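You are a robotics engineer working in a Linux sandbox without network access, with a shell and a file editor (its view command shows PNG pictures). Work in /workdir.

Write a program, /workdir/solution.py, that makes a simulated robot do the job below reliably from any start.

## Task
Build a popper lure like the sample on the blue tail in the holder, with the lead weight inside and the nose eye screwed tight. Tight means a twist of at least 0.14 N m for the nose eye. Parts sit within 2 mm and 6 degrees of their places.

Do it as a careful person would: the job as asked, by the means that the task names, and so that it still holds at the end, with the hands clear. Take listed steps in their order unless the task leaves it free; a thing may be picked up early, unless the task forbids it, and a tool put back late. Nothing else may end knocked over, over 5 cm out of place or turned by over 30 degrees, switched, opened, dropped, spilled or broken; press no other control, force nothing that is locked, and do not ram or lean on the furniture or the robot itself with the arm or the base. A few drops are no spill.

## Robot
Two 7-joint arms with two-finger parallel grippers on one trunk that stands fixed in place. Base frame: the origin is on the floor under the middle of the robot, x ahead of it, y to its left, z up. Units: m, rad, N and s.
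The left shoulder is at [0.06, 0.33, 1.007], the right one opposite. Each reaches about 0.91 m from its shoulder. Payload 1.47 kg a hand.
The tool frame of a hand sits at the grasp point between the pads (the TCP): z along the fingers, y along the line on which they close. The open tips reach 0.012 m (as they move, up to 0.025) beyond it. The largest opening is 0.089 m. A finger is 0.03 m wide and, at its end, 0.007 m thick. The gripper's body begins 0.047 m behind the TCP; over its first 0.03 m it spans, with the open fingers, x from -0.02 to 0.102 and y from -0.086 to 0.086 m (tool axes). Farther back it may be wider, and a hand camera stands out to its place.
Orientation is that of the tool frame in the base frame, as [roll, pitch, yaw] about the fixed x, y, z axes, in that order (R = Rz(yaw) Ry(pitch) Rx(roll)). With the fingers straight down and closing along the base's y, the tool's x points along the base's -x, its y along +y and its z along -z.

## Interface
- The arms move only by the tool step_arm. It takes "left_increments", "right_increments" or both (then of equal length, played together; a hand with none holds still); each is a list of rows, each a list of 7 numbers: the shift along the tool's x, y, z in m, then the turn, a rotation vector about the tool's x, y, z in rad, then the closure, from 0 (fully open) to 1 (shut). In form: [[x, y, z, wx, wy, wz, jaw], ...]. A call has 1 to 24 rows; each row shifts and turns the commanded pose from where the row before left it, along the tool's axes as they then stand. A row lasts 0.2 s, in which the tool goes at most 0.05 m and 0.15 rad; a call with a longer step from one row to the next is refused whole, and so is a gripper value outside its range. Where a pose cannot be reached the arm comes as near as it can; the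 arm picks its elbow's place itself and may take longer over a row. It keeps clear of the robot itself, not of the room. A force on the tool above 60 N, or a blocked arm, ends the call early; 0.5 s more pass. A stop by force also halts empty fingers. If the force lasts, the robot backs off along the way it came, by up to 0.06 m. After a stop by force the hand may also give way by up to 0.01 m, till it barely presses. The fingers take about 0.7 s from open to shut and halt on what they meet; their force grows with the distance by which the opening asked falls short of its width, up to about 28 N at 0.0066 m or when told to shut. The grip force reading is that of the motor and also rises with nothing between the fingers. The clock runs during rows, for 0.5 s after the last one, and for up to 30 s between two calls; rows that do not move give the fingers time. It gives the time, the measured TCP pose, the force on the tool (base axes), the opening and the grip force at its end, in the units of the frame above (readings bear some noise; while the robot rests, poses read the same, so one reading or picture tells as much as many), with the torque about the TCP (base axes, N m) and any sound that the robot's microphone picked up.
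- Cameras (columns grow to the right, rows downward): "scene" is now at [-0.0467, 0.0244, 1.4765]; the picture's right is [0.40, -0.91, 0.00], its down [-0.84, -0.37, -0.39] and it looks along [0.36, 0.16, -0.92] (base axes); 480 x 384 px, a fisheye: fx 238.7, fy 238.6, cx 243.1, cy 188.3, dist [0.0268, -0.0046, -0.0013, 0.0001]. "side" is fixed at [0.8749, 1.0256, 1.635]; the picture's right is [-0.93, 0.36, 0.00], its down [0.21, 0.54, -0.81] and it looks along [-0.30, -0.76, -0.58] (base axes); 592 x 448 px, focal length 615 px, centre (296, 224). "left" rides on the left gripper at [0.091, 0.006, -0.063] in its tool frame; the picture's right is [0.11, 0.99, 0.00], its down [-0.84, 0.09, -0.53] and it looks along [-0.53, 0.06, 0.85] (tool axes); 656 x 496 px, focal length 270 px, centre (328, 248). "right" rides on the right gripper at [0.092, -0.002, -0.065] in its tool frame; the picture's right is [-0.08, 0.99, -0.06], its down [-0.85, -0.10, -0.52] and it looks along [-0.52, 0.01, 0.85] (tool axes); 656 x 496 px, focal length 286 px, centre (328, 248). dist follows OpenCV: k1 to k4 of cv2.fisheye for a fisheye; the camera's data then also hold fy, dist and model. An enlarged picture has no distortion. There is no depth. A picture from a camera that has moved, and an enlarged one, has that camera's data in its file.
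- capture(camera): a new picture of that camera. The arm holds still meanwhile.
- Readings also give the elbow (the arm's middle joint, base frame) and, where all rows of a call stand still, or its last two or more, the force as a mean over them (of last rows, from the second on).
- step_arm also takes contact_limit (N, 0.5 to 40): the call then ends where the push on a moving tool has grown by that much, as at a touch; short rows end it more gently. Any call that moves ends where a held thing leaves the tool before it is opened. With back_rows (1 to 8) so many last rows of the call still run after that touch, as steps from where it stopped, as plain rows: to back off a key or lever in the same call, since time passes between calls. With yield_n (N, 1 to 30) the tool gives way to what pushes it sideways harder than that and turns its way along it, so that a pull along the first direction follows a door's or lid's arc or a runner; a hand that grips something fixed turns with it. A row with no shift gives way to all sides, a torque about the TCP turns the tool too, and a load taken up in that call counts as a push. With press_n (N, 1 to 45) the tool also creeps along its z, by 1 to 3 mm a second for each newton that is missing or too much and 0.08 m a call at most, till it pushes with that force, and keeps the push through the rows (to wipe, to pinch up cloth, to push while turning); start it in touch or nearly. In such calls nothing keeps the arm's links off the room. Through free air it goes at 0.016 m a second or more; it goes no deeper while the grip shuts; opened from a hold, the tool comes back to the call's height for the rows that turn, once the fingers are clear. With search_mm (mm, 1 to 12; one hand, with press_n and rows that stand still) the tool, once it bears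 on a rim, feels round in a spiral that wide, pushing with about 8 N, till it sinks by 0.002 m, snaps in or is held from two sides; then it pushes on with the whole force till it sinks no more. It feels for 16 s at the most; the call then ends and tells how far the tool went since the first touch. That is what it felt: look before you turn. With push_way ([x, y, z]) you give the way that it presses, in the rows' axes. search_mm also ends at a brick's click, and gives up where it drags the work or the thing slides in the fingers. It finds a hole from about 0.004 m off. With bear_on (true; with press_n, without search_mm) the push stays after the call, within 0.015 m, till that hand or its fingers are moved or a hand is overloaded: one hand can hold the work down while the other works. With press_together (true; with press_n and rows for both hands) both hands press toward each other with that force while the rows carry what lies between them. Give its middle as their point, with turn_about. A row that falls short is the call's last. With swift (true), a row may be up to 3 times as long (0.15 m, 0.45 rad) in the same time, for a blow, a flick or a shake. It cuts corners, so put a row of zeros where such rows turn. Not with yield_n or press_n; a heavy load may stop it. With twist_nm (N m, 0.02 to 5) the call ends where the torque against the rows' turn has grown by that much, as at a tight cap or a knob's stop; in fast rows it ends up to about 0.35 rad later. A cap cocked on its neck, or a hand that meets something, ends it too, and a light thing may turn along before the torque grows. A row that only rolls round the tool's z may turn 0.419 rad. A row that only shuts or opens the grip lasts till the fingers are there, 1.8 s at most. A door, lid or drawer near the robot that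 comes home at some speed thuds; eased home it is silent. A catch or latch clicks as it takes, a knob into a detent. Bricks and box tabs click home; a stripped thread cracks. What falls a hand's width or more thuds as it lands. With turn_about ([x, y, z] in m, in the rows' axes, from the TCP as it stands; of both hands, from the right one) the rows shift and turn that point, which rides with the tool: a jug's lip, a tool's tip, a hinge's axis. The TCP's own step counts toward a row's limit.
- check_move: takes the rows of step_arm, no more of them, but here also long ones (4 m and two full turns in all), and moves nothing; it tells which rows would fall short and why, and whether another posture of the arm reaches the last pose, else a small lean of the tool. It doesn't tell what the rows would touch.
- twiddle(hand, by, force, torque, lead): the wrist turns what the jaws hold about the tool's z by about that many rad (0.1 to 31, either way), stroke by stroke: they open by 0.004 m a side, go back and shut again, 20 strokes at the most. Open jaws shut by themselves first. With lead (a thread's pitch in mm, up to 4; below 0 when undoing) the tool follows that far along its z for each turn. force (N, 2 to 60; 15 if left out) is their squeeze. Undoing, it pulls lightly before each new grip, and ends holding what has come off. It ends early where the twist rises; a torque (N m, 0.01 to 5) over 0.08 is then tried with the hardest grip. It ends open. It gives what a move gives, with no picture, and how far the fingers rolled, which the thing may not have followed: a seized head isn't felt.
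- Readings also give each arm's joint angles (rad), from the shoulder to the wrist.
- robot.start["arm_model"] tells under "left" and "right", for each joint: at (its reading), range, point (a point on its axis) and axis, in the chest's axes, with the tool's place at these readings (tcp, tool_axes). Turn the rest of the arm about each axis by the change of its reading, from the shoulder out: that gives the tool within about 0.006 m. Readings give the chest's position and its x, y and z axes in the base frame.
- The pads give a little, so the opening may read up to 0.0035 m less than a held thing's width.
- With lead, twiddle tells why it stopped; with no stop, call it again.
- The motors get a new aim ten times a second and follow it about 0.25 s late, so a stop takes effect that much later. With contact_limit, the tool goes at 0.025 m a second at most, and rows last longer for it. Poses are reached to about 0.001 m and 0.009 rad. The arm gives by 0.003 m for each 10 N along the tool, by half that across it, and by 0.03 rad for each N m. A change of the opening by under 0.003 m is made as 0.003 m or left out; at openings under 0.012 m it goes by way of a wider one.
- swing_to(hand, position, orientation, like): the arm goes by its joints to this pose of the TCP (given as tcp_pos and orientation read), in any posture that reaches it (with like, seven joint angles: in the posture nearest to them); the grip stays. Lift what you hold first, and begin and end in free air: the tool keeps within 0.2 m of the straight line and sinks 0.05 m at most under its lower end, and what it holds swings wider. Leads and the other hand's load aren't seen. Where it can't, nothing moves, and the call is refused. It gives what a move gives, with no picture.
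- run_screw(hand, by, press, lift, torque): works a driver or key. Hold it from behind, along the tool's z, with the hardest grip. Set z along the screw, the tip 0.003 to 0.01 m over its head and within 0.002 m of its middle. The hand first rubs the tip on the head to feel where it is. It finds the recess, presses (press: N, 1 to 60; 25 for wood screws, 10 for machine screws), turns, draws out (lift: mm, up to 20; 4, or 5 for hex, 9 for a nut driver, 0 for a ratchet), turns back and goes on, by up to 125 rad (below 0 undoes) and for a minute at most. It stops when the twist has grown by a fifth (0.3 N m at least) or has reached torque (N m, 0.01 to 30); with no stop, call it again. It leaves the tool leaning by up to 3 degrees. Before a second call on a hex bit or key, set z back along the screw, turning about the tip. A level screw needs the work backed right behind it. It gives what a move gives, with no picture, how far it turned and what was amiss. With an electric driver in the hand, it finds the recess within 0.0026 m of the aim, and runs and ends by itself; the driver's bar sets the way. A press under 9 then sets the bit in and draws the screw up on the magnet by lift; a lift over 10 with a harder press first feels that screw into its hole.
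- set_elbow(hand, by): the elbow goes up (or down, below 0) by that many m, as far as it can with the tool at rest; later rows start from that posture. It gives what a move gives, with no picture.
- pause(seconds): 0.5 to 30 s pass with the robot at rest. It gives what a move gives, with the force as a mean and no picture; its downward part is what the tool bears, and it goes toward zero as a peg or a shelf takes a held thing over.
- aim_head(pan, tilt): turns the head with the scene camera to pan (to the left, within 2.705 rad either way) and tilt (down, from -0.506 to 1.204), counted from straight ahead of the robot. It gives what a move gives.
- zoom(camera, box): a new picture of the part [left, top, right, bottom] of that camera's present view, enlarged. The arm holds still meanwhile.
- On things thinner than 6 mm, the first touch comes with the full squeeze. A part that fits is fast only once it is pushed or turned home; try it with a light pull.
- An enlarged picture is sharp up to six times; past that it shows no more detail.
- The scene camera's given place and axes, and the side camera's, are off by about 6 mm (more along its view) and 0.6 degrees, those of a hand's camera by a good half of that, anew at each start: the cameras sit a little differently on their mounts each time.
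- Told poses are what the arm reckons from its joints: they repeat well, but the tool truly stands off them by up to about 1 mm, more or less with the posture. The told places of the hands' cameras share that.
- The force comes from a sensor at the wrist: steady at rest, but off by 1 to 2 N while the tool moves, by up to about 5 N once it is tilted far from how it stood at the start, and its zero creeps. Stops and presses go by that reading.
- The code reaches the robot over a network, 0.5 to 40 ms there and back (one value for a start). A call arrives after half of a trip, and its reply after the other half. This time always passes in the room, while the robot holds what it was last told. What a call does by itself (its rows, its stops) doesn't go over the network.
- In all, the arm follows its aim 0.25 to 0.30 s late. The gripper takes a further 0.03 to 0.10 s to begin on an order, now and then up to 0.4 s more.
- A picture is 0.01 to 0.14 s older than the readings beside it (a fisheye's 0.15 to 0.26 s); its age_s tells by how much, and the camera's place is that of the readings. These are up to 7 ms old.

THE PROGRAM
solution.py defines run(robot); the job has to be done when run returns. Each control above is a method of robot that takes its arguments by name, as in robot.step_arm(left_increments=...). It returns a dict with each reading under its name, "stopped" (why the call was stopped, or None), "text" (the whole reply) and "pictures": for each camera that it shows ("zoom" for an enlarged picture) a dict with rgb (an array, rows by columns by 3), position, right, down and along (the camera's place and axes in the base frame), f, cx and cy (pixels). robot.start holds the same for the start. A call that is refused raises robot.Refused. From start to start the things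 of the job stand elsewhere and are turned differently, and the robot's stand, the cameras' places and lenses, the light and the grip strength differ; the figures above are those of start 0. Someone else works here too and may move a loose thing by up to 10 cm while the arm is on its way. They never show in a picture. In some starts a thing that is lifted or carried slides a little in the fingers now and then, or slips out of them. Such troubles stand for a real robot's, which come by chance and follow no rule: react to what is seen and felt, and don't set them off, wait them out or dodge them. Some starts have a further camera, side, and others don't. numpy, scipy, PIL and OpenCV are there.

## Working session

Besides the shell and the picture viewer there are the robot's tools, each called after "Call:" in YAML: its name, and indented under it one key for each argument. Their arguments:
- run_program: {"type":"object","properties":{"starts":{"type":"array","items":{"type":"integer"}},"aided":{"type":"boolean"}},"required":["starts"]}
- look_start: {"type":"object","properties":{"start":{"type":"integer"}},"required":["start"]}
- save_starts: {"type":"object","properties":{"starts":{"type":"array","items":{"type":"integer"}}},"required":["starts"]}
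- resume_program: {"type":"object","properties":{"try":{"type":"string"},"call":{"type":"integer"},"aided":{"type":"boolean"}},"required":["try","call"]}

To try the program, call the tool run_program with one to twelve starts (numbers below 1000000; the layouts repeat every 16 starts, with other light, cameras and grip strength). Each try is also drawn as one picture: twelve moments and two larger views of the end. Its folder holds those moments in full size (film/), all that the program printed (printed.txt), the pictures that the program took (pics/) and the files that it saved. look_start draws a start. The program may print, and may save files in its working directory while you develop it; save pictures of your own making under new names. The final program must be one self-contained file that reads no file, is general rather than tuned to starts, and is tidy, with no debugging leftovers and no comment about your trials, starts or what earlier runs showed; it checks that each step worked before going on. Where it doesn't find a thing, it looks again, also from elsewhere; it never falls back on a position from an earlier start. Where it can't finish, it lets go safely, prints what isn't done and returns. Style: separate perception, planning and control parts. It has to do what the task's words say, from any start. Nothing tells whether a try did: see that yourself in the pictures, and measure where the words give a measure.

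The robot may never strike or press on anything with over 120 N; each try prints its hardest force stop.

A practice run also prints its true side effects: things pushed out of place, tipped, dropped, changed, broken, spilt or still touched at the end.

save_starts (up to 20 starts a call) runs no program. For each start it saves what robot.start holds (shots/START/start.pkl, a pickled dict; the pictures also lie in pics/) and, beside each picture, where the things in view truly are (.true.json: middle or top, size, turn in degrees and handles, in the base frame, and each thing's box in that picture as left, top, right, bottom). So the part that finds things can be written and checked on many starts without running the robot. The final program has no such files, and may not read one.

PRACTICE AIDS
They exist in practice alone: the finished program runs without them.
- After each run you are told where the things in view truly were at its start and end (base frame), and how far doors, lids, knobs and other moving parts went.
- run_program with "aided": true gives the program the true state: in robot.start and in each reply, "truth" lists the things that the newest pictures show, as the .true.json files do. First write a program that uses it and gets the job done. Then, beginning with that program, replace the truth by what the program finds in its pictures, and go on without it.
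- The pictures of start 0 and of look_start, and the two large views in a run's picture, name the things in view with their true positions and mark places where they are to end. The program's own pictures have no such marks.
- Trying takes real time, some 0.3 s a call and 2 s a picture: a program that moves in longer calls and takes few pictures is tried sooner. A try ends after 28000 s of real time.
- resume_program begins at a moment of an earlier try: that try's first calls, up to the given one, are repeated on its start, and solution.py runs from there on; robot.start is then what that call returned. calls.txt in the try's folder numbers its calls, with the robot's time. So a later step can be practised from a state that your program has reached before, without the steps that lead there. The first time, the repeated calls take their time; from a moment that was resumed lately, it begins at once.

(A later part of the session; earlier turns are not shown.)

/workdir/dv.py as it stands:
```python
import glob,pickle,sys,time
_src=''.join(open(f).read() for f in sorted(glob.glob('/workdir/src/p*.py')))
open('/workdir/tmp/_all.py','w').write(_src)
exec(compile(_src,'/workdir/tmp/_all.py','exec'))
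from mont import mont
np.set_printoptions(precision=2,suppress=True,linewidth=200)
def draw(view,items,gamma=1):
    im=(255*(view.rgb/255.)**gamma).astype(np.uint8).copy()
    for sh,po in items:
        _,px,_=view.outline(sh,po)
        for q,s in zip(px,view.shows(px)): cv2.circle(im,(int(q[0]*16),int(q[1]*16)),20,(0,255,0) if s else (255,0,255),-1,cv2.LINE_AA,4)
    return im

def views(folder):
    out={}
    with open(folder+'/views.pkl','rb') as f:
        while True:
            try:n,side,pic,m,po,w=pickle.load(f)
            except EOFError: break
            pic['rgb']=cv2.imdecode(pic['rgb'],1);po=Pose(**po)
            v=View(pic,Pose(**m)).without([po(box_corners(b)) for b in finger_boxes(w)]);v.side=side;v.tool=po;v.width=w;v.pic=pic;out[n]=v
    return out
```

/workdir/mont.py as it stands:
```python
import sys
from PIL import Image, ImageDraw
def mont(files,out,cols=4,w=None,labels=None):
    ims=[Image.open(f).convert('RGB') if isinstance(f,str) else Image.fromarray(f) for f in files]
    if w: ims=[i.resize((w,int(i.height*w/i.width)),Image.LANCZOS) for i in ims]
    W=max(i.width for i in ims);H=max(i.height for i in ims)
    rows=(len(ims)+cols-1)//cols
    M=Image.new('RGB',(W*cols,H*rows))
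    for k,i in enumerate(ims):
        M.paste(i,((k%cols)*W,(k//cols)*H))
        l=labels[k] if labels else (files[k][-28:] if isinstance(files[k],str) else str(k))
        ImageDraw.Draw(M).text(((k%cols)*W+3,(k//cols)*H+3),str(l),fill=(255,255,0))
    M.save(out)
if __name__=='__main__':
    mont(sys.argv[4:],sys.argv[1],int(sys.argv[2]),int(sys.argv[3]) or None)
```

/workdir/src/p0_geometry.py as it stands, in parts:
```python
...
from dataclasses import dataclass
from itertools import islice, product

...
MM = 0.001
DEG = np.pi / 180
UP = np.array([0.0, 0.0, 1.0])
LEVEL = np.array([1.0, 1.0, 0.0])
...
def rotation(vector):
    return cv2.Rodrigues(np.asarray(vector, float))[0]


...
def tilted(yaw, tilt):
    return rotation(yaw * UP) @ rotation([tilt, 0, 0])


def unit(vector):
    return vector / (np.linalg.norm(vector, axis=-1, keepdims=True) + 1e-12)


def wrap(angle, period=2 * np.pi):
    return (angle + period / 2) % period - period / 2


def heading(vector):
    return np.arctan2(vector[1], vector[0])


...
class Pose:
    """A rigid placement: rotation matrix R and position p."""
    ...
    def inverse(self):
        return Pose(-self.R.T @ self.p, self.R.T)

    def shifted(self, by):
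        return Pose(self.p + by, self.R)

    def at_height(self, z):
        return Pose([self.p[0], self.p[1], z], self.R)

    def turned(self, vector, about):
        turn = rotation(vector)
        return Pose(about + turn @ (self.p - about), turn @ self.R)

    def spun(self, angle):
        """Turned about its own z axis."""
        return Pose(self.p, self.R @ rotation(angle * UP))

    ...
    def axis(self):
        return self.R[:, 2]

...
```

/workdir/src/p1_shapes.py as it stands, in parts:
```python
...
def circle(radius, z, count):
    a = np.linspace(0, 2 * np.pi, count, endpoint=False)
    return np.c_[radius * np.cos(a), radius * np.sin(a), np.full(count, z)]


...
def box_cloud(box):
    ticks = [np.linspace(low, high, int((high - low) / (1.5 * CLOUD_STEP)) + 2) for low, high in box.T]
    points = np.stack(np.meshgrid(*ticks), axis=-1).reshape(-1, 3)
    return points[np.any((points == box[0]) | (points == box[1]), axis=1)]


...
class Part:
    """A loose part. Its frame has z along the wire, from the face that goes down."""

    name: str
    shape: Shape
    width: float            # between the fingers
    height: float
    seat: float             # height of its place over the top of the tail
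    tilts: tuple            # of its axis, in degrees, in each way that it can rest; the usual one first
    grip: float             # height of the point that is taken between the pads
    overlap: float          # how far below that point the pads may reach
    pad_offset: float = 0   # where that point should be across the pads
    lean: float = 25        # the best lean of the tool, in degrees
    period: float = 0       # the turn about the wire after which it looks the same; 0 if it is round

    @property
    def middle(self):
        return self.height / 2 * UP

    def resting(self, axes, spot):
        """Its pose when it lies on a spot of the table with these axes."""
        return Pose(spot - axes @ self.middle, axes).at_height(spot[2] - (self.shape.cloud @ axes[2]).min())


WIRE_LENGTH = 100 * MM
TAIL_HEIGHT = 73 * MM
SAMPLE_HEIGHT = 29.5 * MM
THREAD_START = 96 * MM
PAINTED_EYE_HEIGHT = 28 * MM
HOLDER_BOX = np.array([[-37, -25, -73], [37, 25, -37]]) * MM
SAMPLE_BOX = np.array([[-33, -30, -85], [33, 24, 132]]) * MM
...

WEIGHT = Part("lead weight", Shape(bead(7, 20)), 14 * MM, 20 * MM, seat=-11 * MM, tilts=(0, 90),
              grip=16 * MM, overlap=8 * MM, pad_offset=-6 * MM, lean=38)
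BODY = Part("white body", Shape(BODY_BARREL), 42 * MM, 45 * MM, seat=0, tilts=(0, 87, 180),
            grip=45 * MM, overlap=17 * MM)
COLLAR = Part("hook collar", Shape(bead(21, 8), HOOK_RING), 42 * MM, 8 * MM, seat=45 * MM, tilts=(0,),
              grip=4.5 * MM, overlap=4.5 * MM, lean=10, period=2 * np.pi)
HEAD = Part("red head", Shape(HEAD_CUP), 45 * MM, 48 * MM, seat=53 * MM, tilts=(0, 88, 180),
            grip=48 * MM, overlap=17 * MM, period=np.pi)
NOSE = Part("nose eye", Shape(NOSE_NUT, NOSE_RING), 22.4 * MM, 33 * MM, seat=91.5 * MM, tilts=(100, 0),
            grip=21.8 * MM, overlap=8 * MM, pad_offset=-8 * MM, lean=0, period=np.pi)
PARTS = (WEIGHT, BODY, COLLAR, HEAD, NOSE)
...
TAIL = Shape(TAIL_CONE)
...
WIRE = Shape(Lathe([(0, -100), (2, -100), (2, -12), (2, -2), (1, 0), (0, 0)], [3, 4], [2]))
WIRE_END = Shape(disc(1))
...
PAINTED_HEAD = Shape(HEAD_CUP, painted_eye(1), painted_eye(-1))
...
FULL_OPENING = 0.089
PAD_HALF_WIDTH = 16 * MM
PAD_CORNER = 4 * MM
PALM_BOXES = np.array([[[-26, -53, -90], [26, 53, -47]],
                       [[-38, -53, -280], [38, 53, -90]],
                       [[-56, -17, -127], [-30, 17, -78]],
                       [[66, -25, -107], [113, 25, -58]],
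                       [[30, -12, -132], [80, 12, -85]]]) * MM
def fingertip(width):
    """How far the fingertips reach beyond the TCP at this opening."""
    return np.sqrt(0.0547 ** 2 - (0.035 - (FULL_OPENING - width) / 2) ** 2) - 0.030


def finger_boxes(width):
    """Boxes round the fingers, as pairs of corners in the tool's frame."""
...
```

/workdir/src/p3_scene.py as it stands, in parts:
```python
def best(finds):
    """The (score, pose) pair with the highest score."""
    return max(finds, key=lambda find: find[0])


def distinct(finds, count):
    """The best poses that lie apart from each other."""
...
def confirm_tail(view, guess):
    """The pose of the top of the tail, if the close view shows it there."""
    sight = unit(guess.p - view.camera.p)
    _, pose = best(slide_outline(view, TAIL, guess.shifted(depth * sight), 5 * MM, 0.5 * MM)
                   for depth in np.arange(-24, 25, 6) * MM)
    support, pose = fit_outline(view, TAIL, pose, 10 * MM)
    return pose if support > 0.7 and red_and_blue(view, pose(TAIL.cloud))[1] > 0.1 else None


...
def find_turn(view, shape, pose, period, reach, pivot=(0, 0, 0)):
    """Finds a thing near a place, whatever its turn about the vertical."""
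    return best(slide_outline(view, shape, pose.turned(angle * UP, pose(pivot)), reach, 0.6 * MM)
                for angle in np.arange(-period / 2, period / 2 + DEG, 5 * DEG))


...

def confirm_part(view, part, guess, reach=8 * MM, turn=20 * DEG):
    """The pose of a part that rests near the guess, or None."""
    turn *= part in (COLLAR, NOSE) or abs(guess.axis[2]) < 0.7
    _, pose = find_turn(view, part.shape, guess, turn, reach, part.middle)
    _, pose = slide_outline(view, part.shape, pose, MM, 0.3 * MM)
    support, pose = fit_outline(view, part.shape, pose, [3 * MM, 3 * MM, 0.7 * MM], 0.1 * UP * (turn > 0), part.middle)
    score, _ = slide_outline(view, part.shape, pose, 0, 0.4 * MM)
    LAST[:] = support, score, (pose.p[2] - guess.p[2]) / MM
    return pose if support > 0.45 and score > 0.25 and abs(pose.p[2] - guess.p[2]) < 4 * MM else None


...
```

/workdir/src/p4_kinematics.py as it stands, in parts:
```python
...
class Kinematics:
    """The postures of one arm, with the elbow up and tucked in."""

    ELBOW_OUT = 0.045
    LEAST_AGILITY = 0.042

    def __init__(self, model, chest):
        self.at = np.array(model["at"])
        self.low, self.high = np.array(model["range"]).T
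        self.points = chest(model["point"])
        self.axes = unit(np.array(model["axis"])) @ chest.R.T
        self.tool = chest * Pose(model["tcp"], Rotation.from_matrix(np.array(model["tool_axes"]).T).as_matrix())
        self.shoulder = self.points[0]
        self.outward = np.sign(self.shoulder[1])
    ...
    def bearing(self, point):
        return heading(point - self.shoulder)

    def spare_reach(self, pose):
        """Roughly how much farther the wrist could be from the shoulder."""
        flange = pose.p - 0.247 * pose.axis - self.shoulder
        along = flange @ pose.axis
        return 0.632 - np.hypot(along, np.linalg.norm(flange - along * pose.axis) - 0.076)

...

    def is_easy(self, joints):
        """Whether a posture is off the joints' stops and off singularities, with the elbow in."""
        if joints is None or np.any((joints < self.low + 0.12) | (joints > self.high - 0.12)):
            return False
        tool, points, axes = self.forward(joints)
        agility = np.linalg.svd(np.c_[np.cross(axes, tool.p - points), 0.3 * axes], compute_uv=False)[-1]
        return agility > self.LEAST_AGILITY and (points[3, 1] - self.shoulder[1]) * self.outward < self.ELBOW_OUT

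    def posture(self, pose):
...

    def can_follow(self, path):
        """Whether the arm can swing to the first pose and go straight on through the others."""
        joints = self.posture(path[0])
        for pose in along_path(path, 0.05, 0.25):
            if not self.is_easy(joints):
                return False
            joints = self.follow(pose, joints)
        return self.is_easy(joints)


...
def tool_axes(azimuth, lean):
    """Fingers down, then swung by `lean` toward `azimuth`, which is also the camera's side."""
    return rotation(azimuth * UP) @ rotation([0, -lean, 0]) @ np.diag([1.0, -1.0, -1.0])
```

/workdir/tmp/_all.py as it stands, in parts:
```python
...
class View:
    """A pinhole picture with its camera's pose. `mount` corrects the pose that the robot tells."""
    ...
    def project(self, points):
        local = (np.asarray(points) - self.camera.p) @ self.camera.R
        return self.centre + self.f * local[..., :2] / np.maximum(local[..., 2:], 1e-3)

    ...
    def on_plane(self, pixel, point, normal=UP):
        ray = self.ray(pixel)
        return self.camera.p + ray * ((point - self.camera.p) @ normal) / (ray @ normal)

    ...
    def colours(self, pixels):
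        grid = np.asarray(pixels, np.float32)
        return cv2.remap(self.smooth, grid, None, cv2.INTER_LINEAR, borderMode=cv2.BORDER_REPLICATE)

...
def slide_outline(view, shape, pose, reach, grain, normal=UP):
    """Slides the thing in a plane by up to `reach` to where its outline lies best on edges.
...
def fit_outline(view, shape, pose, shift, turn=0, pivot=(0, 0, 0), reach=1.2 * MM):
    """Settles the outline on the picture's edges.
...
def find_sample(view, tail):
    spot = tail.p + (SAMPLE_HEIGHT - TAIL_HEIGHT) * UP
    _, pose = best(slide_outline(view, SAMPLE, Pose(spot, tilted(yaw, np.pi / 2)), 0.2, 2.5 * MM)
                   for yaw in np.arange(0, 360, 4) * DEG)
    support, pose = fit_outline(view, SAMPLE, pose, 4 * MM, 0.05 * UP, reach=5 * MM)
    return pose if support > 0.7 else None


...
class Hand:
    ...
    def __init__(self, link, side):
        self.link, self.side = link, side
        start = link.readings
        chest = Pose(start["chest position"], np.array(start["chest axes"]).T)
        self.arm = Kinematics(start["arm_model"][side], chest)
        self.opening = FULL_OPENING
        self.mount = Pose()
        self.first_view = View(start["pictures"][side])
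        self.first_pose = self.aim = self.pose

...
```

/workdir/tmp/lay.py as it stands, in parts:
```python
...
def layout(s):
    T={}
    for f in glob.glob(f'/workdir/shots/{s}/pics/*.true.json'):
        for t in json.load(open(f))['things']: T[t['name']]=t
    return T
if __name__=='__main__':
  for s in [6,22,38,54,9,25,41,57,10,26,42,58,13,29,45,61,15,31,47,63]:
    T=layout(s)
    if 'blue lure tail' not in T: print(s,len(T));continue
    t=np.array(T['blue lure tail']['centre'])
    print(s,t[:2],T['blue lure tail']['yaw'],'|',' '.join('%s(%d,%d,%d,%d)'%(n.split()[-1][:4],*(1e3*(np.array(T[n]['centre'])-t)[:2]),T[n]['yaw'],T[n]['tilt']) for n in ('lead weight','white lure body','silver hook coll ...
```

```bash
cd /workdir && grep -h "STROKE" runs/012_start0/log.txt | cut -c1-150 | head -8; grep -h "touch\|hover\|gripped" runs/009_start0/log.txt runs/007_start0/log.txt | cut -c1-170; python3 - <<'E'
import pickle,numpy as np
np.set_printoptions(precision=2,suppress=True)
c=pickle.load(open('/workdir/tmp/cal.pkl','rb'))
for s in(0,1,5,7,11,14):print(s,(c[s,'left'][1]-c[s,'right'][1])*1e3)
z=[]
import os
for s in os.listdir('/workdir/shots'):
    d=pickle.load(open(f'/workdir/shots/{s}/start.pkl','rb'));z.append(list(d['left_tcp_pos'])+list(d['right_tcp_pos']))
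print(np.min(z,0),np.max(z,0));print(np.array(d['arm_model']['left']['point']),d['arm_model']['left']['tcp'],d['arm_model']['left']['at'])
E
cat x3.py | head -40
```

```text
STROKE 0 252 w 0.0224 [-0.181, -0.181] [-0.063, -0.074] F [0.2 1.1 2. ] az -45  [0.21 0.33 1.27]
STROKE 1 258 w 0.0044 [-0.118, -0.119] [-0.054, -0.064] F [0.1 1.2 4.6] az -45  [0.21 0.33 1.26]
STROKE 2 264 w 0.022 [-0.117, -0.096] [-0.052, -0.052] F [-0.1  1.   1.7] az -45  [0.21 0.33 1.26]
STROKE 3 270 w 0.0044 [-0.096, -0.096] [-0.054, -0.064] F [0.2 1.  4.4] az -45  [0.21 0.33 1.27]
STROKE 4 277 w 0.022 [-0.107, -0.117] [-0.05, -0.072] F [0.  0.6 1.7] az -45  [0.21 0.33 1.26]
STROKE 5 283 w 0.0044 [-0.107, -0.108] [-0.065, -0.054] F [0.1 1.  4.8] az -45  [0.21 0.33 1.26]
STROKE 6 289 w 0.0224 [-0.117, -0.106] [-0.044, -0.053] F [0.1 1.  1.6] az -45  [0.21 0.33 1.27]
STROKE 7 295 w 0.0044 [-0.128, -0.118] [-0.055, -0.055] F [0.3 1.1 4.6] az -45  [0.21 0.33 1.26]
touch -168.48387325861702
gripped 0.3488372093023256 [0.48 0.31 0.05] [-0.41  1.19  0.31] {'centre': [0.633, 0.176, 0.807], 'yaw': 56.0, 'tilt': 100, 'foot_top_z': [0.797, 0.817]}
touch -172.38387325861692
gripped 0.757201646090535 [ 0.21 -0.23  0.05] [-0.49  1.29  2.1 ] {'centre': [0.603, 0.247, 0.807], 'yaw': 57.0, 'tilt': 100, 'foot_top_z': [0.797, 0.817]}
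hover 0.6188524590163934 [-0.41 -0.34 -0.21] [ 0.33  0.5  -0.46] {'centre': [0.683, 0.125, 1.0], 'yaw': 105.0, 'tilt': 1, 'foot_top_z': [0.983, 1.016]} bottom [-0.72  0.0
gripped fit 0.6645161290322581 [ 0.16  0.67 -0.03] [-0.22  0.3  57.3 ] {'centre': [0.562, 0.247, 0.812], 'yaw': -33.0, 'tilt': 0, 'foot_top_z': [0.802, 0.822]}
hover fit 0.6410256410256411 [ 0.26  0.99 -0.29] [-0.71 -0.08 57.3 ] off [ 0.06  0.42 -0.41] {'centre': [0.684, 0.125, 0.991], 'yaw': -42.0, 'tilt': 1, 'foot_top_z': [0.9
hover fit 0.7243589743589743 [-0.06 -0.22 -0.27] [-0.07 -0.09 57.3 ] off [-0.38 -0.12  0.15] {'centre': [0.684, 0.125, 0.992], 'yaw': -42.0, 'tilt': 0, 'foot_top_z': [0.9
gripped fit 0.9739130434782609 [0.16 0.2  0.05] [ 0.03  0.02 57.3 ] {'centre': [0.621, 0.041, 0.825], 'yaw': 171.0, 'tilt': 0, 'foot_top_z': [0.802, 0.847]}
hover fit 0.9298245614035088 [ 0.12 -0.17  0.1 ] [ 0.1  -0.12 57.3 ] off [0.62 0.19 0.19] {'centre': [0.685, 0.125, 1.004], 'yaw': 160.0, 'tilt': 0, 'foot_top_z': [0.981,
hover fit 0.9224137931034483 [-0.08  0.48  0.15] [-0.24 -0.02 57.3 ] off [-0.1   0.74 -0.03] {'centre': [0.684, 0.126, 1.003], 'yaw': 160.0, 'tilt': 0, 'foot_top_z': [0.9
gripped fit 0.6730769230769231 [0.56 0.07 0.38] [ 0.58 -0.14 57.3 ] {'centre': [0.639, 0.351, 0.806], 'yaw': 175.0, 'tilt': 0, 'foot_top_z': [0.802, 0.81]}
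hover fit 0.6622516556291391 [ 0.72 -0.09  0.62] [-0.36  0.38 57.3 ] off [ 0.71 -0.21  0.32] {'centre': [0.68, 0.127, 0.985], 'yaw': 155.0, 'tilt': 0, 'foot_top_z': [0.98
hover fit 0.7133333333333334 [ 0.11 -0.32  0.38] [-0.15  0.03 57.3 ] off [ 0.04 -0.42  0.25] {'centre': [0.679, 0.127, 0.985], 'yaw': 155.0, 'tilt': 1, 'foot_top_z': [0.9
gripped fit 0.3438914027149321 [-0.27  0.25 -0.01] [ 0.86  0.48 57.29] {'centre': [0.733, 0.315, 0.827], 'yaw': -65.0, 'tilt': 0, 'foot_top_z': [0.803, 0.851]}
hover fit 0.2237442922374429 [ 0.22  0.47 -0.04] [-0.18 -0.32 57.3 ] off [ 0.03 -0.36 -0.33] {'centre': [0.685, 0.125, 1.005], 'yaw': -81.0, 'tilt': 0, 'foot_top_z': [0.9
hover fit 0.6558139534883721 [-0.17  0.02 -0.01] [ 1.    0.29 57.29] off [-0.07  1.04 -0.14] {'centre': [0.685, 0.126, 1.006], 'yaw': -82.0, 'tilt': 0, 'foot_top_z': [0.9
0 [ 0.31 -0.18  0.55]
1 [ 0.61 -0.63 -0.56]
5 [-0.21  0.06 -2.06]
7 [ 0.15  0.47 -0.6 ]
11 [ 0.22 -0.84  0.99]
14 [ 0.28  0.06 -0.15]
[ 0.3   0.11  1.09  0.32 -0.25  1.08] [ 0.42  0.41  1.19  0.49 -0.03  1.19]
[[0.06 0.33 0.  ]
 [0.06 0.33 0.  ]
 [0.06 0.51 0.23]
 [0.1  0.48 0.25]
 [0.36 0.27 0.36]
 [0.36 0.27 0.36]
 [0.41 0.22 0.27]] [0.4098, 0.2162, 0.1178] [1.59122, -0.67178, -0.83793, 1.90956, -0.48607, 1.70414, -2.3349]

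def run(robot):
    link, L, R = restore(robot, 210); h = L
    try:
        p0 = R.pose
        for k in range(1, 17):
            d = p0.R.T @ np.array([.0003, .0002, .0001]); w = p0.R.T @ np.array([0, 0, .0015])
            r = robot.step_arm(right_increments=[[*d.tolist(), *w.tolist(), 0.]]); link.readings.update(r); _N[0] += 1
            log(np.array([.3, .2, .1, 1.5]) * k, (R.pose.p - p0.p) * 1e3, rotation_vector(R.pose.R @ p0.R.T) * 1e3)
        log(h.reading('joint angles'))
        def say(tag):
            h.look_at(h.tip + [0, 0, .01], .06); P = h.pose * G
            log(tag, 'bottom', (P.p - h.tip) * 1e3, P.axis[:2] / DEG, 'yaw %.0f' % (P.yaw / DEG), truth(link, 'nose eye'), h.reading('joint angles'))
        W = Pose(h.tip, rotation([0, 0, (h.pose * G).yaw]))
        h.go(W.shifted([0, 0, .002]) * G.inverse(), .02); say('over')
        h.move(W.shifted([0, 0, -.008]) * G.inverse(), .004, contact_limit=3); say('touch')
        for k in range(3):
            h.move(h.pose.turned(-UP * 20 * DEG, h.tip), spin=.3, about=G.p); say('turned')
        h.set_opening(.036); say('open')
    except Exception:
        log(traceback.format_exc()); print('exception')
```

```bash
cd /workdir && python3 - <<'E'
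import re
s=open('src/p3_scene.py').read()
s=s.replace('''for depth in np.arange(-24, 25, 6) * MM)''','''for depth in np.arange(-72, 73, 6) * MM)''')
i=s.index('def confirm_part(')
s=s[:i]+'''def settle(view, shape, pose, shift, turn, pivot):
    """Fits the outline, and rates the match by both the nearness and the direction of the edges."""
    support, pose = fit_outline(view, shape, pose, shift, turn, pivot)
    return (support + slide_outline(view, shape, pose, 0, 0.4 * MM)[0]) / 2, pose


def find_resting(view, part, guess, reach, turn=20 * DEG):
    """How well a part shows that rests near the guess, and its pose."""
    turn *= part in (COLLAR, NOSE) or not stands(guess)
    pivot = part.grip * UP if part is NOSE else part.middle
    _, pose = find_turn(view, part.shape, guess, turn, reach, pivot)
    _, pose = slide_outline(view, part.shape, pose, MM, 0.3 * MM)
    match, pose = settle(view, part.shape, pose, [3 * MM, 3 * MM, MM], 0.1 * UP * (turn > 0), pivot)
    return match * (abs(pose.p[2] - guess.p[2]) < 5 * MM), pose.at_height(guess.p[2])


def find_held(view, part, expected, hinge):
    """How well a part shows between the pads, and its pose. It may have slid, or tipped about the `hinge`."""
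    pivot = part.grip * UP
    unmoved = settle(view, part.shape, expected, 2 * MM, 0.03, pivot)
    sight = unit(expected(pivot) - view.camera.p)
    tipped = [expected.turned(angle * hinge, expected(pivot)) for angle in np.arange(-30, 31, 5) * DEG]
    _, pose = best(slide_outline(view, part.shape, pose.shifted(depth * sight), 10 * MM, 0.5 * MM, sight)
                   for pose in tipped for depth in np.arange(-6, 11, 2) * MM)
    match, pose = settle(view, part.shape, pose, 2 * MM, 0.05, pivot)
    return best([unmoved, (0.9 * match, pose)])


def find_tip(view, tip):
    """How well the wire's tip shows near its expected place, and where."""
    _, pose = slide_outline(view, WIRE_END, Pose(tip), 2.5 * MM, 0.08 * MM)
    support, pose = fit_outline(view, WIRE_END, pose, MM * LEVEL, reach=0.3 * MM)
    return support, pose.p


def find_threaded(view, part, place):
    """How well a part shows on the wire near its place, seen from the side, and its pose."""
    facing = unit((view.camera.p - place.p) * LEVEL)
    turns = np.arange(0, part.period, 5 * DEG) if part in (COLLAR, NOSE) else [0]
    _, pose = best(slide_outline(view, part.shape, place.spun(angle).shifted(rise * UP), 3 * MM, 0.4 * MM, facing)
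                   for angle in turns for rise in np.arange(0, 11, 5) * MM)
    return settle(view, part.shape, pose, [0.7 * MM, 0.7 * MM, 2 * MM], [0.01, 0.01, 0.1], part.middle)


def head_yaw(view, pose):
    """The turn of the head by the painted eye that faces the camera, or None."""
    band = circle(22 * MM, PAINTED_EYE_HEIGHT, 180)
    outward = unit(band * LEVEL)
    red, green, blue = view.colours(view.project(pose.p + band)[None])[0].T
    yellow = (green - blue > 0.3 * red + 5) & (outward @ unit((view.camera.p - pose.p) * LEVEL) > 0.4)
    if yellow.sum() < 4:
        return None
    pose = Pose(pose.p).spun(heading(outward[yellow].mean(0)) - np.pi / 2)
    _, pose = best(slide_outline(view, PAINTED_HEAD, pose.spun(angle), 0, 0.3 * MM)
                   for angle in np.arange(-16, 17, 2) * DEG)
    return fit_outline(view, PAINTED_HEAD, pose, MM, 0.05 * UP)[1].yaw


class Bench:
    """What is known of the things on the bench."""

    def __init__(self, tail):
        self.tail = tail
        self.sample = None
        self.loose = {}
        self.threaded = []
        self.bare_spots = []

    @property
    def tip(self):
        return self.tail.p + WIRE_LENGTH * UP

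    @property
    def table(self):
        return self.tail.p[2] - TAIL_HEIGHT

    def place(self, part):
        return self.tail.shifted(part.seat * UP)

    def on_table(self, point):
        return np.append(point[:2], self.table)

    def clouds(self, but=None):
        """Points over the surface of each known thing."""
        things = {**self.loose, **{part: self.place(part) for part in self.threaded}}
        clouds = [pose(part.shape.cloud) for part, pose in things.items() if part is not but]
        clouds += [self.tail(box_cloud(HOLDER_BOX)), self.tail(TAIL.cloud), self.tip + WIRE.cloud]
        return clouds + ([self.sample(box_cloud(SAMPLE_BOX))] if self.sample else [])


'''
open('src/p3_scene.py','w').write(s)

s=open('src/p0_geometry.py').read()
s=s.rstrip('\n')+'''


def stands(pose):
    return abs(pose.axis[2]) > 0.7


'''
open('src/p0_geometry.py','w').write(s)

s=open('src/p1_shapes.py').read()
s=s.replace('''    pad_offset: float = 0   # where that point should be across the pads
''','').replace(' pad_offset=-6 * MM,','').replace(' pad_offset=-8 * MM,','')
open('src/p1_shapes.py','w').write(s)

s=open('src/p4_kinematics.py').read()
s=s.replace('''    LEAST_AGILITY = 0.042
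''','''    WRIST_ACROSS = 0.12
    LEAST_AGILITY = 0.042
''')
s=s.replace('''    def is_easy(self, joints):
        """Whether a posture is off the joints' stops and off singularities, with the elbow in."""''','''    def is_easy(self, joints, floor=0):
        """Whether a posture is off stops and singularities, with the elbow in and the wrist over `floor`."""''')
s=s.replace('''        return agility > self.LEAST_AGILITY and (points[3, 1] - self.shoulder[1]) * self.outward < self.ELBOW_OUT
''','''        elbow, wrist = points[3], points[5:]
        return (agility > self.LEAST_AGILITY and (elbow - self.shoulder)[1] * self.outward < self.ELBOW_OUT
                and min(wrist[:, 1] * self.outward) > -self.WRIST_ACROSS and min(wrist[:, 2]) > floor)
''')
s=s.replace('def can_follow(self, path):','def can_follow(self, path, floor):').replace('''            if not self.is_easy(joints):
                return False''','''            if not self.is_easy(joints, floor):
                return False''').replace('''        return self.is_easy(joints)
''','''        return self.is_easy(joints, floor)
''')
open('src/p4_kinematics.py','w').write(s)
E
cat > src/p5_planner.py <<'E'
def pinch(point, azimuth, lean, width, overlap):
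    """The tool's pose that has a point well between the pads, while they reach `overlap` below it."""
    sine, cosine = abs(np.sin(lean)), np.cos(lean)
    inset = max((overlap - PAD_CORNER) / (sine + cosine), PAD_CORNER * (1 - 2 * sine))
    across = (inset + PAD_CORNER - PAD_HALF_WIDTH) * (1 if lean >= 0 else -1)
    along = fingertip(width) - PAD_CORNER - (overlap - PAD_CORNER - inset * sine) / cosine
    axes = tool_axes(azimuth, lean)
    return Pose(point - axes @ [across, 0, along], axes)


def gripper_boxes(opening):
    return np.r_[finger_boxes(opening), PALM_BOXES + np.array([[-6 * MM], [6 * MM]])]


def farthest(tool, boxes, direction):
    """How far boxes on the tool reach in a direction."""
    return tool.p @ direction + np.max(boxes * (direction @ tool.R), axis=1).sum(1).max()


def gap(tool, boxes, cloud):
    """The least distance between boxes on the tool and some points."""
    local = tool.inverse()(cloud)[:, None]
    outside = np.maximum(np.abs(local - boxes.mean(1)) - np.ptp(boxes, axis=1) / 2, 0)
    return np.sqrt(np.einsum("ijk,ijk->ij", outside, outside).min())


@dataclass
class Transfer:
    """A way to take a part from where it rests to the wire, or to a better spot on the table."""

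    arm: Kinematics
    part: Part
    source: Pose
    goal: Pose
    grip: Pose      # the tool in the part's frame
    to_wire: bool


class Planner:
    """Chooses grasps, paths and viewpoints. The arms are listed with the one at work first."""

    CARRY_HEIGHT = 0.045    # of the gripper's lowest point over the wire's tip
    SWING_HEIGHT = 0.10
    WRIST_HEIGHT = 0.075    # over the table
    WORK_DEPTH = 0.14       # of the free part of the bench behind the holder
    LEAST_ROOM = 2.5 * MM
    AMPLE_ROOM = 12 * MM
    JAW_ROOM = 12 * MM

    def __init__(self, bench, arms):
        self.bench, self.arms = bench, arms

    def approach(self, arm, tool):
        """Where a swing may end, a pose over all things, and the tool's pose itself."""
        rise = self.bench.tip[2] + farthest(tool, gripper_boxes(0.03), -UP)
        over, high = (tool.shifted(max(rise + height, 0) * UP) for height in (self.CARRY_HEIGHT, self.SWING_HEIGHT))
        back = unit((arm.shoulder - high([0, 0, -0.25])) * LEVEL)
        return [high.shifted(1.2 * max(0.015 - arm.spare_reach(high), 0) * back), over, tool]

    def can_follow(self, arm, *tools):
        """Whether the arm can come down to the first pose, go through the others and rise again."""
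        path = self.approach(arm, tools[0]) + list(tools[1:-1])
        path += self.approach(arm, tools[-1])[::-1] if len(tools) > 1 else []
        return min(map(arm.spare_reach, path)) > 0 and arm.can_follow(path, self.bench.table + self.WRIST_HEIGHT)

    def crowding(self, tool, opening, cloud):
        """A cost for the nearness of things as the tool comes down; infinite if it might touch one."""
        boxes = gripper_boxes(opening)
        if -farthest(tool, PALM_BOXES, -UP) < self.bench.table + 8 * MM:
            return np.inf
        room = self.AMPLE_ROOM
        for rise in (0, 0.03, 0.08):
            room = min(room, gap(tool.shifted(rise * UP), boxes, cloud))
            if room < self.LEAST_ROOM:
                return np.inf
        beyond = farthest(tool, boxes, AHEAD) - self.bench.tail.p[0] - self.WORK_DEPTH
        return 2 * (1 - room / self.AMPLE_ROOM) + max(beyond, 0) / 0.02

    def grasps(self, part, pose):
        """Arms and tool poses that can take a resting part, the best first."""
        point, own = pose(part.grip * UP), pose(part.shape.cloud)
        if stands(pose):
            point[2] = self.bench.table + part.grip
            azimuths = pose.yaw + np.arange(90, 450, 180 if part is NOSE else 15) * DEG
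        else:
            azimuths = heading(pose.axis) + np.array([0, np.pi])
        overlap = min(part.overlap, point[2] - self.bench.table - 0.6 * MM)
        cloud, options = np.concatenate(self.bench.clouds(but=part)), []
        for azimuth, lean in product(azimuths, (-45, -25, 0, 10, 25, 38, 50)):
            tool = pinch(point, azimuth, lean * DEG, part.width, overlap)
            if gap(tool, finger_boxes(part.width + MM), own) > 0:
                cost = self.crowding(tool, part.width + self.JAW_ROOM, cloud) + abs(lean - part.lean) / 30
                options += [(cost + self.effort(arm, tool), arm, tool) for arm in self.arms if cost < np.inf]
        return ((arm, tool) for _, arm, tool in sorted(options, key=itemgetter(0)) if self.can_follow(arm, tool))

    def effort(self, arm, tool):
        """A cost for a change of arms, a twisted wrist and a reach across the robot."""
        twist = abs(wrap(heading(tool.R[:, 1]) + np.pi / 2 - arm.bearing(tool.p)))
        return self.arms.index(arm) + twist / 2 + max(-tool.p[1] * arm.outward, 0) / 0.1

    def wire_goals(self, arm, part, grip):
        """Poses of a held part on the wire that the arm can bring it to, the best first."""
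        place = self.bench.tail.shifted((THREAD_START if part is NOSE else part.seat) * UP)
        cloud = np.concatenate(self.bench.clouds(but=part))
        goals = [place.spun(angle) for angle in np.arange(0, 360, 15) * DEG]
        return (goal for goal in sorted(goals, key=lambda goal: self.effort(arm, goal * grip))
                if self.crowding(goal * grip, part.width + MM, cloud) < np.inf and self.can_follow(arm, goal * grip))

    def to_wire(self, part, pose):
        for arm, tool in islice(self.grasps(part, pose), 30):
            grip = pose.inverse() * tool
            if grip.R[2, 2] < 0.4:
                for goal in self.wire_goals(arm, part, grip):
                    return Transfer(arm, part, pose, goal, grip, to_wire=True)
        return None

    def free_spots(self, part):
        """Spots on the table among those where parts have lain, the roomiest first."""
        cloud = np.concatenate(self.bench.clouds(but=part))
        spots = [self.bench.on_table((a + b) / 2) for a, b in product(self.bench.bare_spots, repeat=2)]
        rooms = [(np.linalg.norm((cloud - spot) * LEVEL, axis=1).min(), Pose(spot)) for spot in spots]
        return [pose.p for pose in distinct([room for room in rooms if room[0] > 0.04], 4)]

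    def to_better_spot(self, part, pose):
        """Moves and turns a part so that it can go on the wire. One that is upside down is laid on its side."""
        upside_down = pose.axis[2] < -0.7
        cloud = np.concatenate(self.bench.clouds(but=part))
        for arm, tool in islice(self.grasps(part, pose), 40):
            grip = pose.inverse() * tool
            axes = rotation(-np.pi / 2 * upside_down * tool.R[:, 1]) @ pose.R
            goals = [part.resting(rotation(angle * UP) @ axes, spot)
                     for spot in self.free_spots(part) for angle in np.arange(0, 360, 30) * DEG]
            for goal in goals:
                if (self.crowding(goal * grip, part.width + self.JAW_ROOM, cloud) < 1
                        and self.can_follow(arm, goal * grip) and self.to_wire(part, goal)):
                    return Transfer(arm, part, pose, goal, grip, to_wire=False)
        return None

    def transfer(self, part):
        pose = self.bench.loose[part]
        return self.to_wire(part, pose) or self.to_better_spot(part, pose)

    def stroke(self, part, point, angle):
        """An arm and a tool pose from which it can turn a part on the wire by an angle, or None."""
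        cloud = np.concatenate(self.bench.clouds(but=part))
        for arm, lean, offset in product(self.arms, (36, 42, 30, 48), (0, 15, -15, 30, -30)):
            middle = arm.bearing(point) + offset * DEG
            tools = [pinch(point, middle + share * angle, lean * DEG, part.width, part.overlap)
                     for share in np.linspace(-0.5, 0.5, 5)]
            if self.can_follow(arm, *tools):
                return arm, tools[0]
        return None

    def reachable(self, tools):
        return (tool for tool in tools if self.can_follow(self.arms[0], tool))

    def wire_viewpoints(self):
        """Poses from which the hand's camera sees both ends of the wire, from different sides."""
        tip = self.bench.tip
        for offset, lean, place in ((0, 25, (0, 0, 50)), (-45, 38, (0, 0, 55)), (0, 40, (120, 0, 90)),
                                    (45, 38, (0, 0, 55)), (35, 60, (20, 0, 80)), (-35, 60, (20, 0, 80)),
                                    (-20, 35, (60, 0, 60)), (20, 35, (60, 0, 60))):
            axes = tool_axes(self.arms[0].bearing(tip) + offset * DEG, lean * DEG)
            yield from self.reachable(self.approach(self.arms[0], Pose(tip - axes @ place * MM, axes))[1:2])

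    def table_viewpoints(self):
        """Poses from which the hand's camera looks down on the table round the holder."""
        return self.reachable(Pose(self.bench.tip + [back, aside, 0.13], tool_axes(0, 35 * DEG))
                              for back, aside in ((-0.13, 0.05), (-0.13, -0.1), (-0.13, 0.22), (-0.03, 0.05)))

    def side_viewpoints(self):
        """Poses from which the hand's camera sees the lure from the robot's side."""
        tip, cloud = self.bench.tip, np.concatenate(self.bench.clouds())
        for azimuth, lean in product(np.array([0, -20, 20, -40, 40]) * DEG, (50, 62, 42)):
            tool = Pose(tip - rotation(azimuth * UP) @ [0.145, 0, 0.035], tool_axes(azimuth, lean * DEG))
            if self.crowding(tool, FULL_OPENING, cloud) < 1:
                yield from self.reachable([tool])


E
sed -i 's/^LEVEL = /AHEAD = np.array([1.0, 0.0, 0.0])\nLEVEL = /; s/^from itertools import islice, product/from itertools import islice, product\nfrom operator import itemgetter/' src/p0_geometry.py
cat > t1.py <<'E'
from dv import *
sys.path.insert(0,'tmp');from lay import layout
NAMES = {WEIGHT: 'lead weight', BODY: 'white lure body', COLLAR: 'silver hook collar', HEAD: 'red lure head', NOSE: 'nose eye'}
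ST=[0,1,2,3,4,5,22,7,8,57,26,11,12,13,14,31]
def world(s):
    T=layout(s);d=pickle.load(open(f'shots/{s}/start.pkl','rb'))
    table=T['lead weight']['foot_top_z'][0]
    t=T.get('blue lure tail',dict(centre=[.733,.02],yaw=-90))
    b=Bench(Pose([*t['centre'][:2],table+TAIL_HEIGHT]).spun(t['yaw']*DEG))
    b.sample=Pose(b.tail([-.03,.085,SAMPLE_HEIGHT-TAIL_HEIGHT]),tilted(t['yaw']*DEG+np.pi/2,np.pi/2))
    for p in PARTS:
        e=T[NAMES[p]];b.loose[p]=p.resting(tilted(e['yaw']*DEG,e['tilt']*DEG),b.on_table(np.array(e['centre'])))
        if p is COLLAR:b.loose[p]=b.loose[p]*Pose([-.005,0,0])
    b.bare_spots=[q.p for q in b.loose.values()]
    chest=Pose(d["chest position"], np.array(d["chest axes"]).T)
    arms=[Kinematics(d['arm_model'][x],chest) for x in('left','right')]
    arms.sort(key=lambda a:np.linalg.norm(a.shoulder-b.tip))
    return b,Planner(b,arms)
def desc(arm,tool):
    az=heading(tool.R[:,1])+np.pi/2;return '%4d/%3d'%(wrap(az-arm.bearing(tool.p))/DEG,round(np.arctan2(tool.R[2,0],-tool.R[2,2])/DEG))
def use(P,a):P.arms.sort(key=lambda x:x is not a)
if __name__=='__main__':
  for s in ST:
    b,P=world(s);row='%2d cal%d tab%d'%(s%16,len(list(P.wire_viewpoints())),len(list(P.table_viewpoints())))
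    for p in PARTS:
        t0=time.time()
        while True:
            t=P.transfer(p)
            if t is None: row+=' | NONE';break
            use(P,t.arm);cl=np.concatenate(b.clouds(but=p))
            row+=' | %s%s%s>%s r%2d'%('' if t.to_wire else 'RELAY','LR'[int(t.arm.outward<0)],desc(t.arm,t.source*t.grip),desc(t.arm,t.goal*t.grip),gap(t.source*t.grip,gripper_boxes(p.width+.012),cl)/MM)
            if t.to_wire:break
            b.loose[p]=t.goal
        del b.loose[p];b.threaded.append(p);row+=' %.0fs'%(time.time()-t0)
    row+=' side%s'%desc(P.arms[0],next(P.side_viewpoints()))
    k=P.stroke(NOSE,b.tip+[0,0,.013],-np.pi/2);row+=' str %s'%(k and 'LR'[int(k[0].outward<0)]+desc(*k))
    print(row.replace('  ',' '),flush=True)
E
python3 t1.py
```

```text
Still running in the background as job /tmp/bash_jobs.1000/8513f53e8b26 (pid 3004).
```

```bash
cat /tmp/bash_jobs.1000/8513f53e8b26/stdout /tmp/bash_jobs.1000/8513f53e8b26/stderr; kill -- -$(cat /tmp/bash_jobs.1000/8513f53e8b26/pid)
```

```text
(no output)
```

```bash
cd /workdir && cat > t2.py <<'E'
from t1 import *
for s in ST:
    b,P=world(s);row='%2d cal%d tab%d'%(s%16,len(list(P.wire_viewpoints())),len(list(P.table_viewpoints())))
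    for p in PARTS:
        t0=time.time()
        t=P.to_wire(p,b.loose[p])
        if t is None: row+=' | NONE %d'%len(list(P.grasps(p,b.loose[p])))
        else:
            use(P,t.arm);cl=np.concatenate(b.clouds(but=p))
            row+=' | %s%s>%s r%2d'%('LR'[int(t.arm.outward<0)],desc(t.arm,t.source*t.grip),desc(t.arm,t.goal*t.grip),gap(t.source*t.grip,gripper_boxes(p.width+.012),cl)/MM)
        del b.loose[p];b.threaded.append(p);row+=' %.0fs'%(time.time()-t0)
    row+=' side%s'%desc(P.arms[0],next(P.side_viewpoints(),Pose()))
    k=P.stroke(NOSE,b.tip+[0,0,.013],-np.pi/2);row+=' str %s'%(k and 'LR'[int(k[0].outward<0)]+desc(*k))
    print(row.replace('  ',' ').replace('/ ','/'),flush=True)
E
OMP_NUM_THREADS=1 timeout 300 python3 t2.py
```

```text
 0 cal8 tab4 | NONE 114 4s | L  3/38>  4/38 r23 1s | NONE 50 3s | L -3/25>  4/25 r29 1s | NONE 2 0s side 23/50 str L 45/36
 1 cal8 tab4 | NONE 32 3s | L -27/38> -4/38 r49 1s | NONE 36 2s | L  3/25> -4/25 r43 1s | R -35/0>  0/100 r52 0s side -37/50 str R 45/36
 2 cal8 tab3 | NONE 42 3s | R 29/38>  5/38 r14 1s | NONE 36 2s | R -7/25>  5/25 r51 1s | R-156/0>  5/100 r34 0s side -32/50 str R 45/36
 3 cal8 tab4 | NONE 110 4s | L 29/38> -4/38 r42 1s | NONE 10 1s | L -6/25> -4/25 r89 1s | L -9/10> -35/110 r68 0s side 30/50 str L 45/36
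 4 cal8 tab3 | NONE 140 4s | NONE 0 0s | NONE 66 2s | R 19/25>  1/25 r56 1s | L 126/0>  2/100 r53 0s side 43/50 str L 45/36
 5 cal8 tab4 | NONE 175 4s | L -22/38> -14/38 r16 1s | NONE 52 2s | L 20/25>  1/25 r61 1s | R -39/10> 47/110 r 8 0s side -44/50 str R 45/36
 6 cal8 tab4 | NONE 159 4s | L -27/38>  0/38 r26 1s | NONE 84 2s | L -4/25>  0/25 r32 1s | NONE 6 0s side 32/50 str L 45/36
 7 cal8 tab4 | NONE 86 3s | L -4/38> -5/38 r19 1s | NONE 58 2s | L -4/25> -5/25 r53 1s | L 144/0> -5/100 r32 0s side 29/50 str L 45/36
 8 cal8 tab4 | NONE 104 4s | L 59/38> -6/38 r 7 0s | NONE 60 2s | L -6/25> -6/25 r24 0s | NONE 4 0s side 27/50 str L 45/36
 9 cal8 tab4 | NONE 28 3s | L -6/38>  5/38 r47 1s | NONE 22 1s | L -6/25>  5/25 r36 1s | L 19/0>  5/100 r63 0s side 20/50 str L 60/36
10 cal8 tab4 | NONE 82 3s | L -21/38>  0/38 r88 1s | NONE 85 2s | L  2/38>  0/38 r48 1s | NONE 0 0s side 40/50 str R 45/36
11 cal8 tab4 | NONE 39 3s | L  5/38>  5/38 r11 1s | NONE 40 2s | L  5/25>  5/25 r56 1s | NONE 0 0s side 29/50 str L 45/36
12 cal8 tab4 | NONE 2 1s | L -41/38> -1/38 r11 1s | NONE 51 2s | L  2/25> -1/25 r29 0s | NONE 4 0s side 32/50 str L 45/36
13 cal8 tab4 | NONE 29 2s | L  0/38> -5/38 r30 1s | NONE 25 2s | L  4/25> -5/25 r42 1s | NONE 4 0s side 30/50 str L 45/36
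14 cal8 tab4 | NONE 3 1s | L 20/38> -7/38 r62 1s | NONE 66 2s | L  0/25> -7/25 r24 0s | L -28/0> -7/100 r37 0s side 32/50 str L 45/36
15 cal8 tab4 | NONE 120 4s | L -45/50> -19/50 r 2 0s | NONE 6 1s | L -4/25> -4/25 r22 1s | NONE 2 0s side 26/50 str L 45/36
```

```bash
cd /workdir && cat > tmp/s.py <<'E'
import sys;sys.path.insert(0,'/workdir')
from dv import *
out,T=pickle.load(open('runs/006_start5/out.pkl','rb'))
print([(e[0],e[1]) for e in out])
L=[e[2]['rgb'] for e in out if e[0] in('survey','tile')]
mont(L[:6],'tmp/a.png',3,600)
E
python3 tmp/s.py | cut -c1-300
```

```text
[('survey', 'left'), ('tile', 'left'), ('tile', 'left'), ('tile', 'left'), ('tile', 'left'), ('survey', 'right'), ('tile', 'right'), ('tile', 'right'), ('tile', 'right'), ('tile', 'right'), ('top', 'left'), ('tip', 'left'), ('top', 'left'), ('tip', 'left'), ('top', 'left'), ('tip', 'left'), ('top', 
```

View /workdir/tmp/a.png

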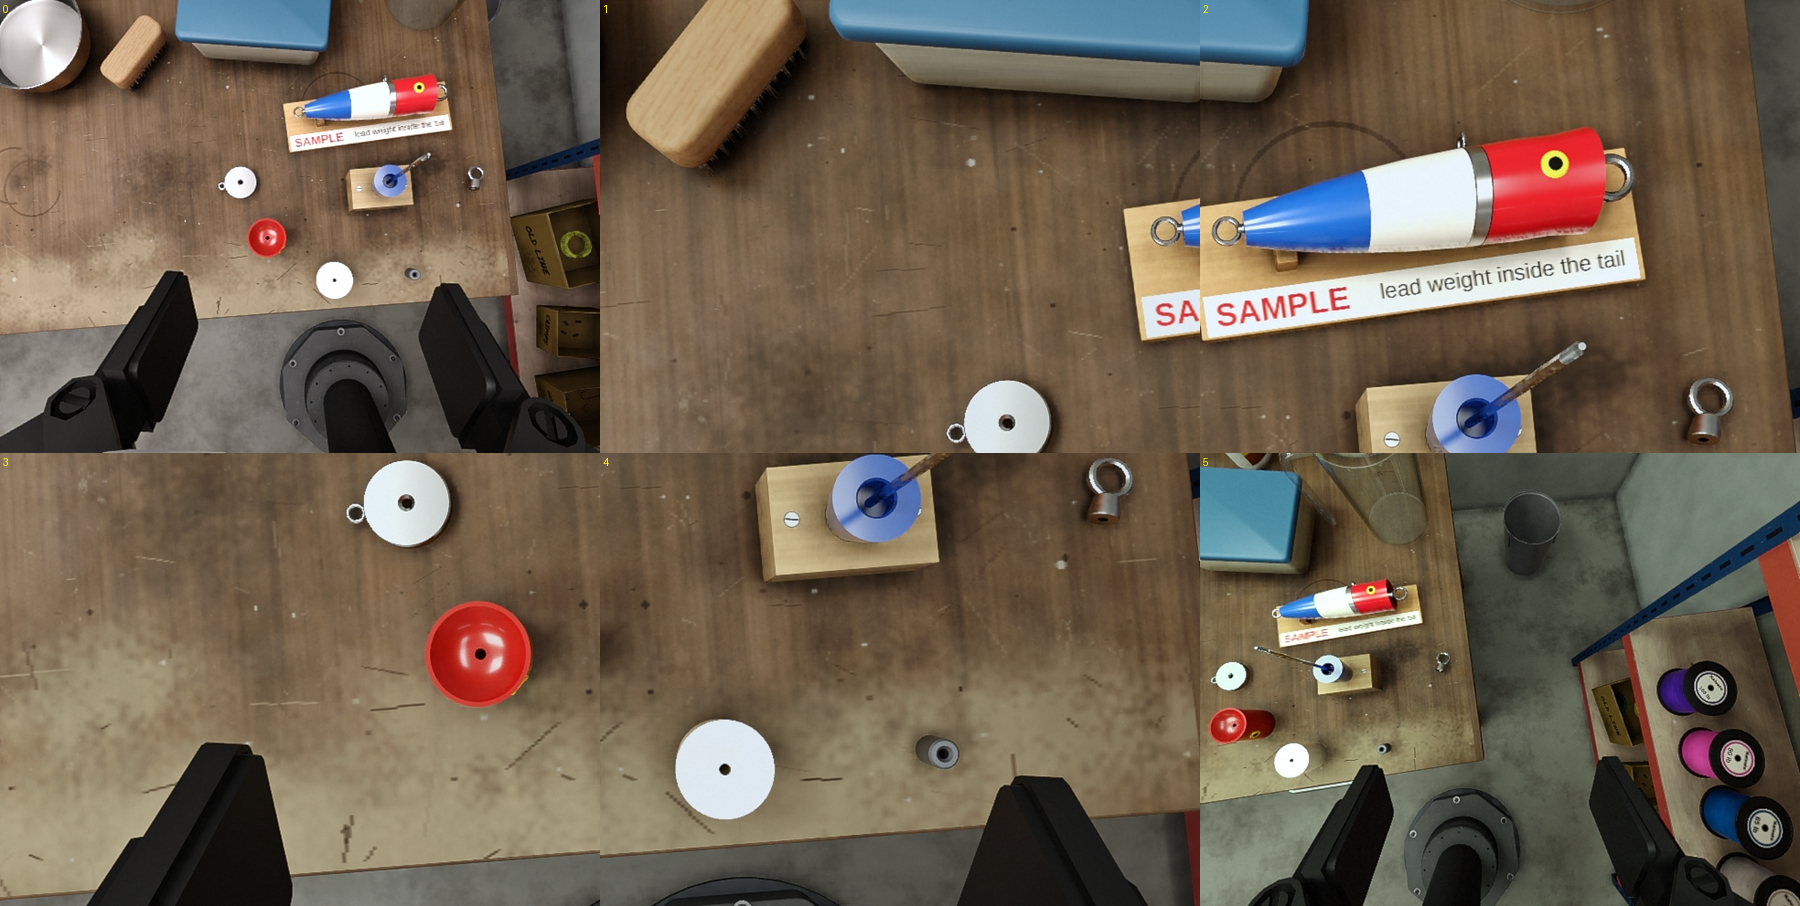

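```bash
cd /workdir && cat > tmp/s.py <<'E'
import sys;sys.path.insert(0,'/workdir')
from dv import *
cal=pickle.load(open('tmp/cal.pkl','rb'))
for s in (0,1,7,11,14,5):
    out,T=pickle.load(open(f'runs/006_start{s}/out.pkl','rb'))
    mk=lambda e:View(e[2],Pose(**cal[s,e[1]][0]))
    tail=Pose(cal[s,'left'][1]).spun(T['blue lure tail']['yaw']*DEG);S=find_sample(mk(out[0]),tail);print(s,(tail.inverse()*S).p*1e3,(tail.inverse()*S).yaw/DEG)
k=656/600
for i,px in((1,(524,208)),(1,(542,339)),(2,(444,278)),(2,(425,149))):
    print(S.inverse()(mk(out[i]).on_plane(np.array(px)*k,tail.p-[0,0,.069]))*1e3)
E
python3 tmp/s.py
```

```text
0 [-31.83  98.16 -42.66] 80.11982853726367
1 [-17.84  95.31 -43.15] 94.89778542687225
7 [-21.13  87.93 -43.65] 91.15976421927624
11 [-21.38 110.73 -44.12] 91.44294086589615
14 [-48.78 114.73 -44.29] 90.83056204780527
5 [-28.38 107.05 -43.35] 92.63638702073852
[ 24.78 -25.65 -79.83]
[-40.85 -25.65 -79.49]
[-39.59 -25.65 136.22]
[ 25.04 -25.65 136.95]
```

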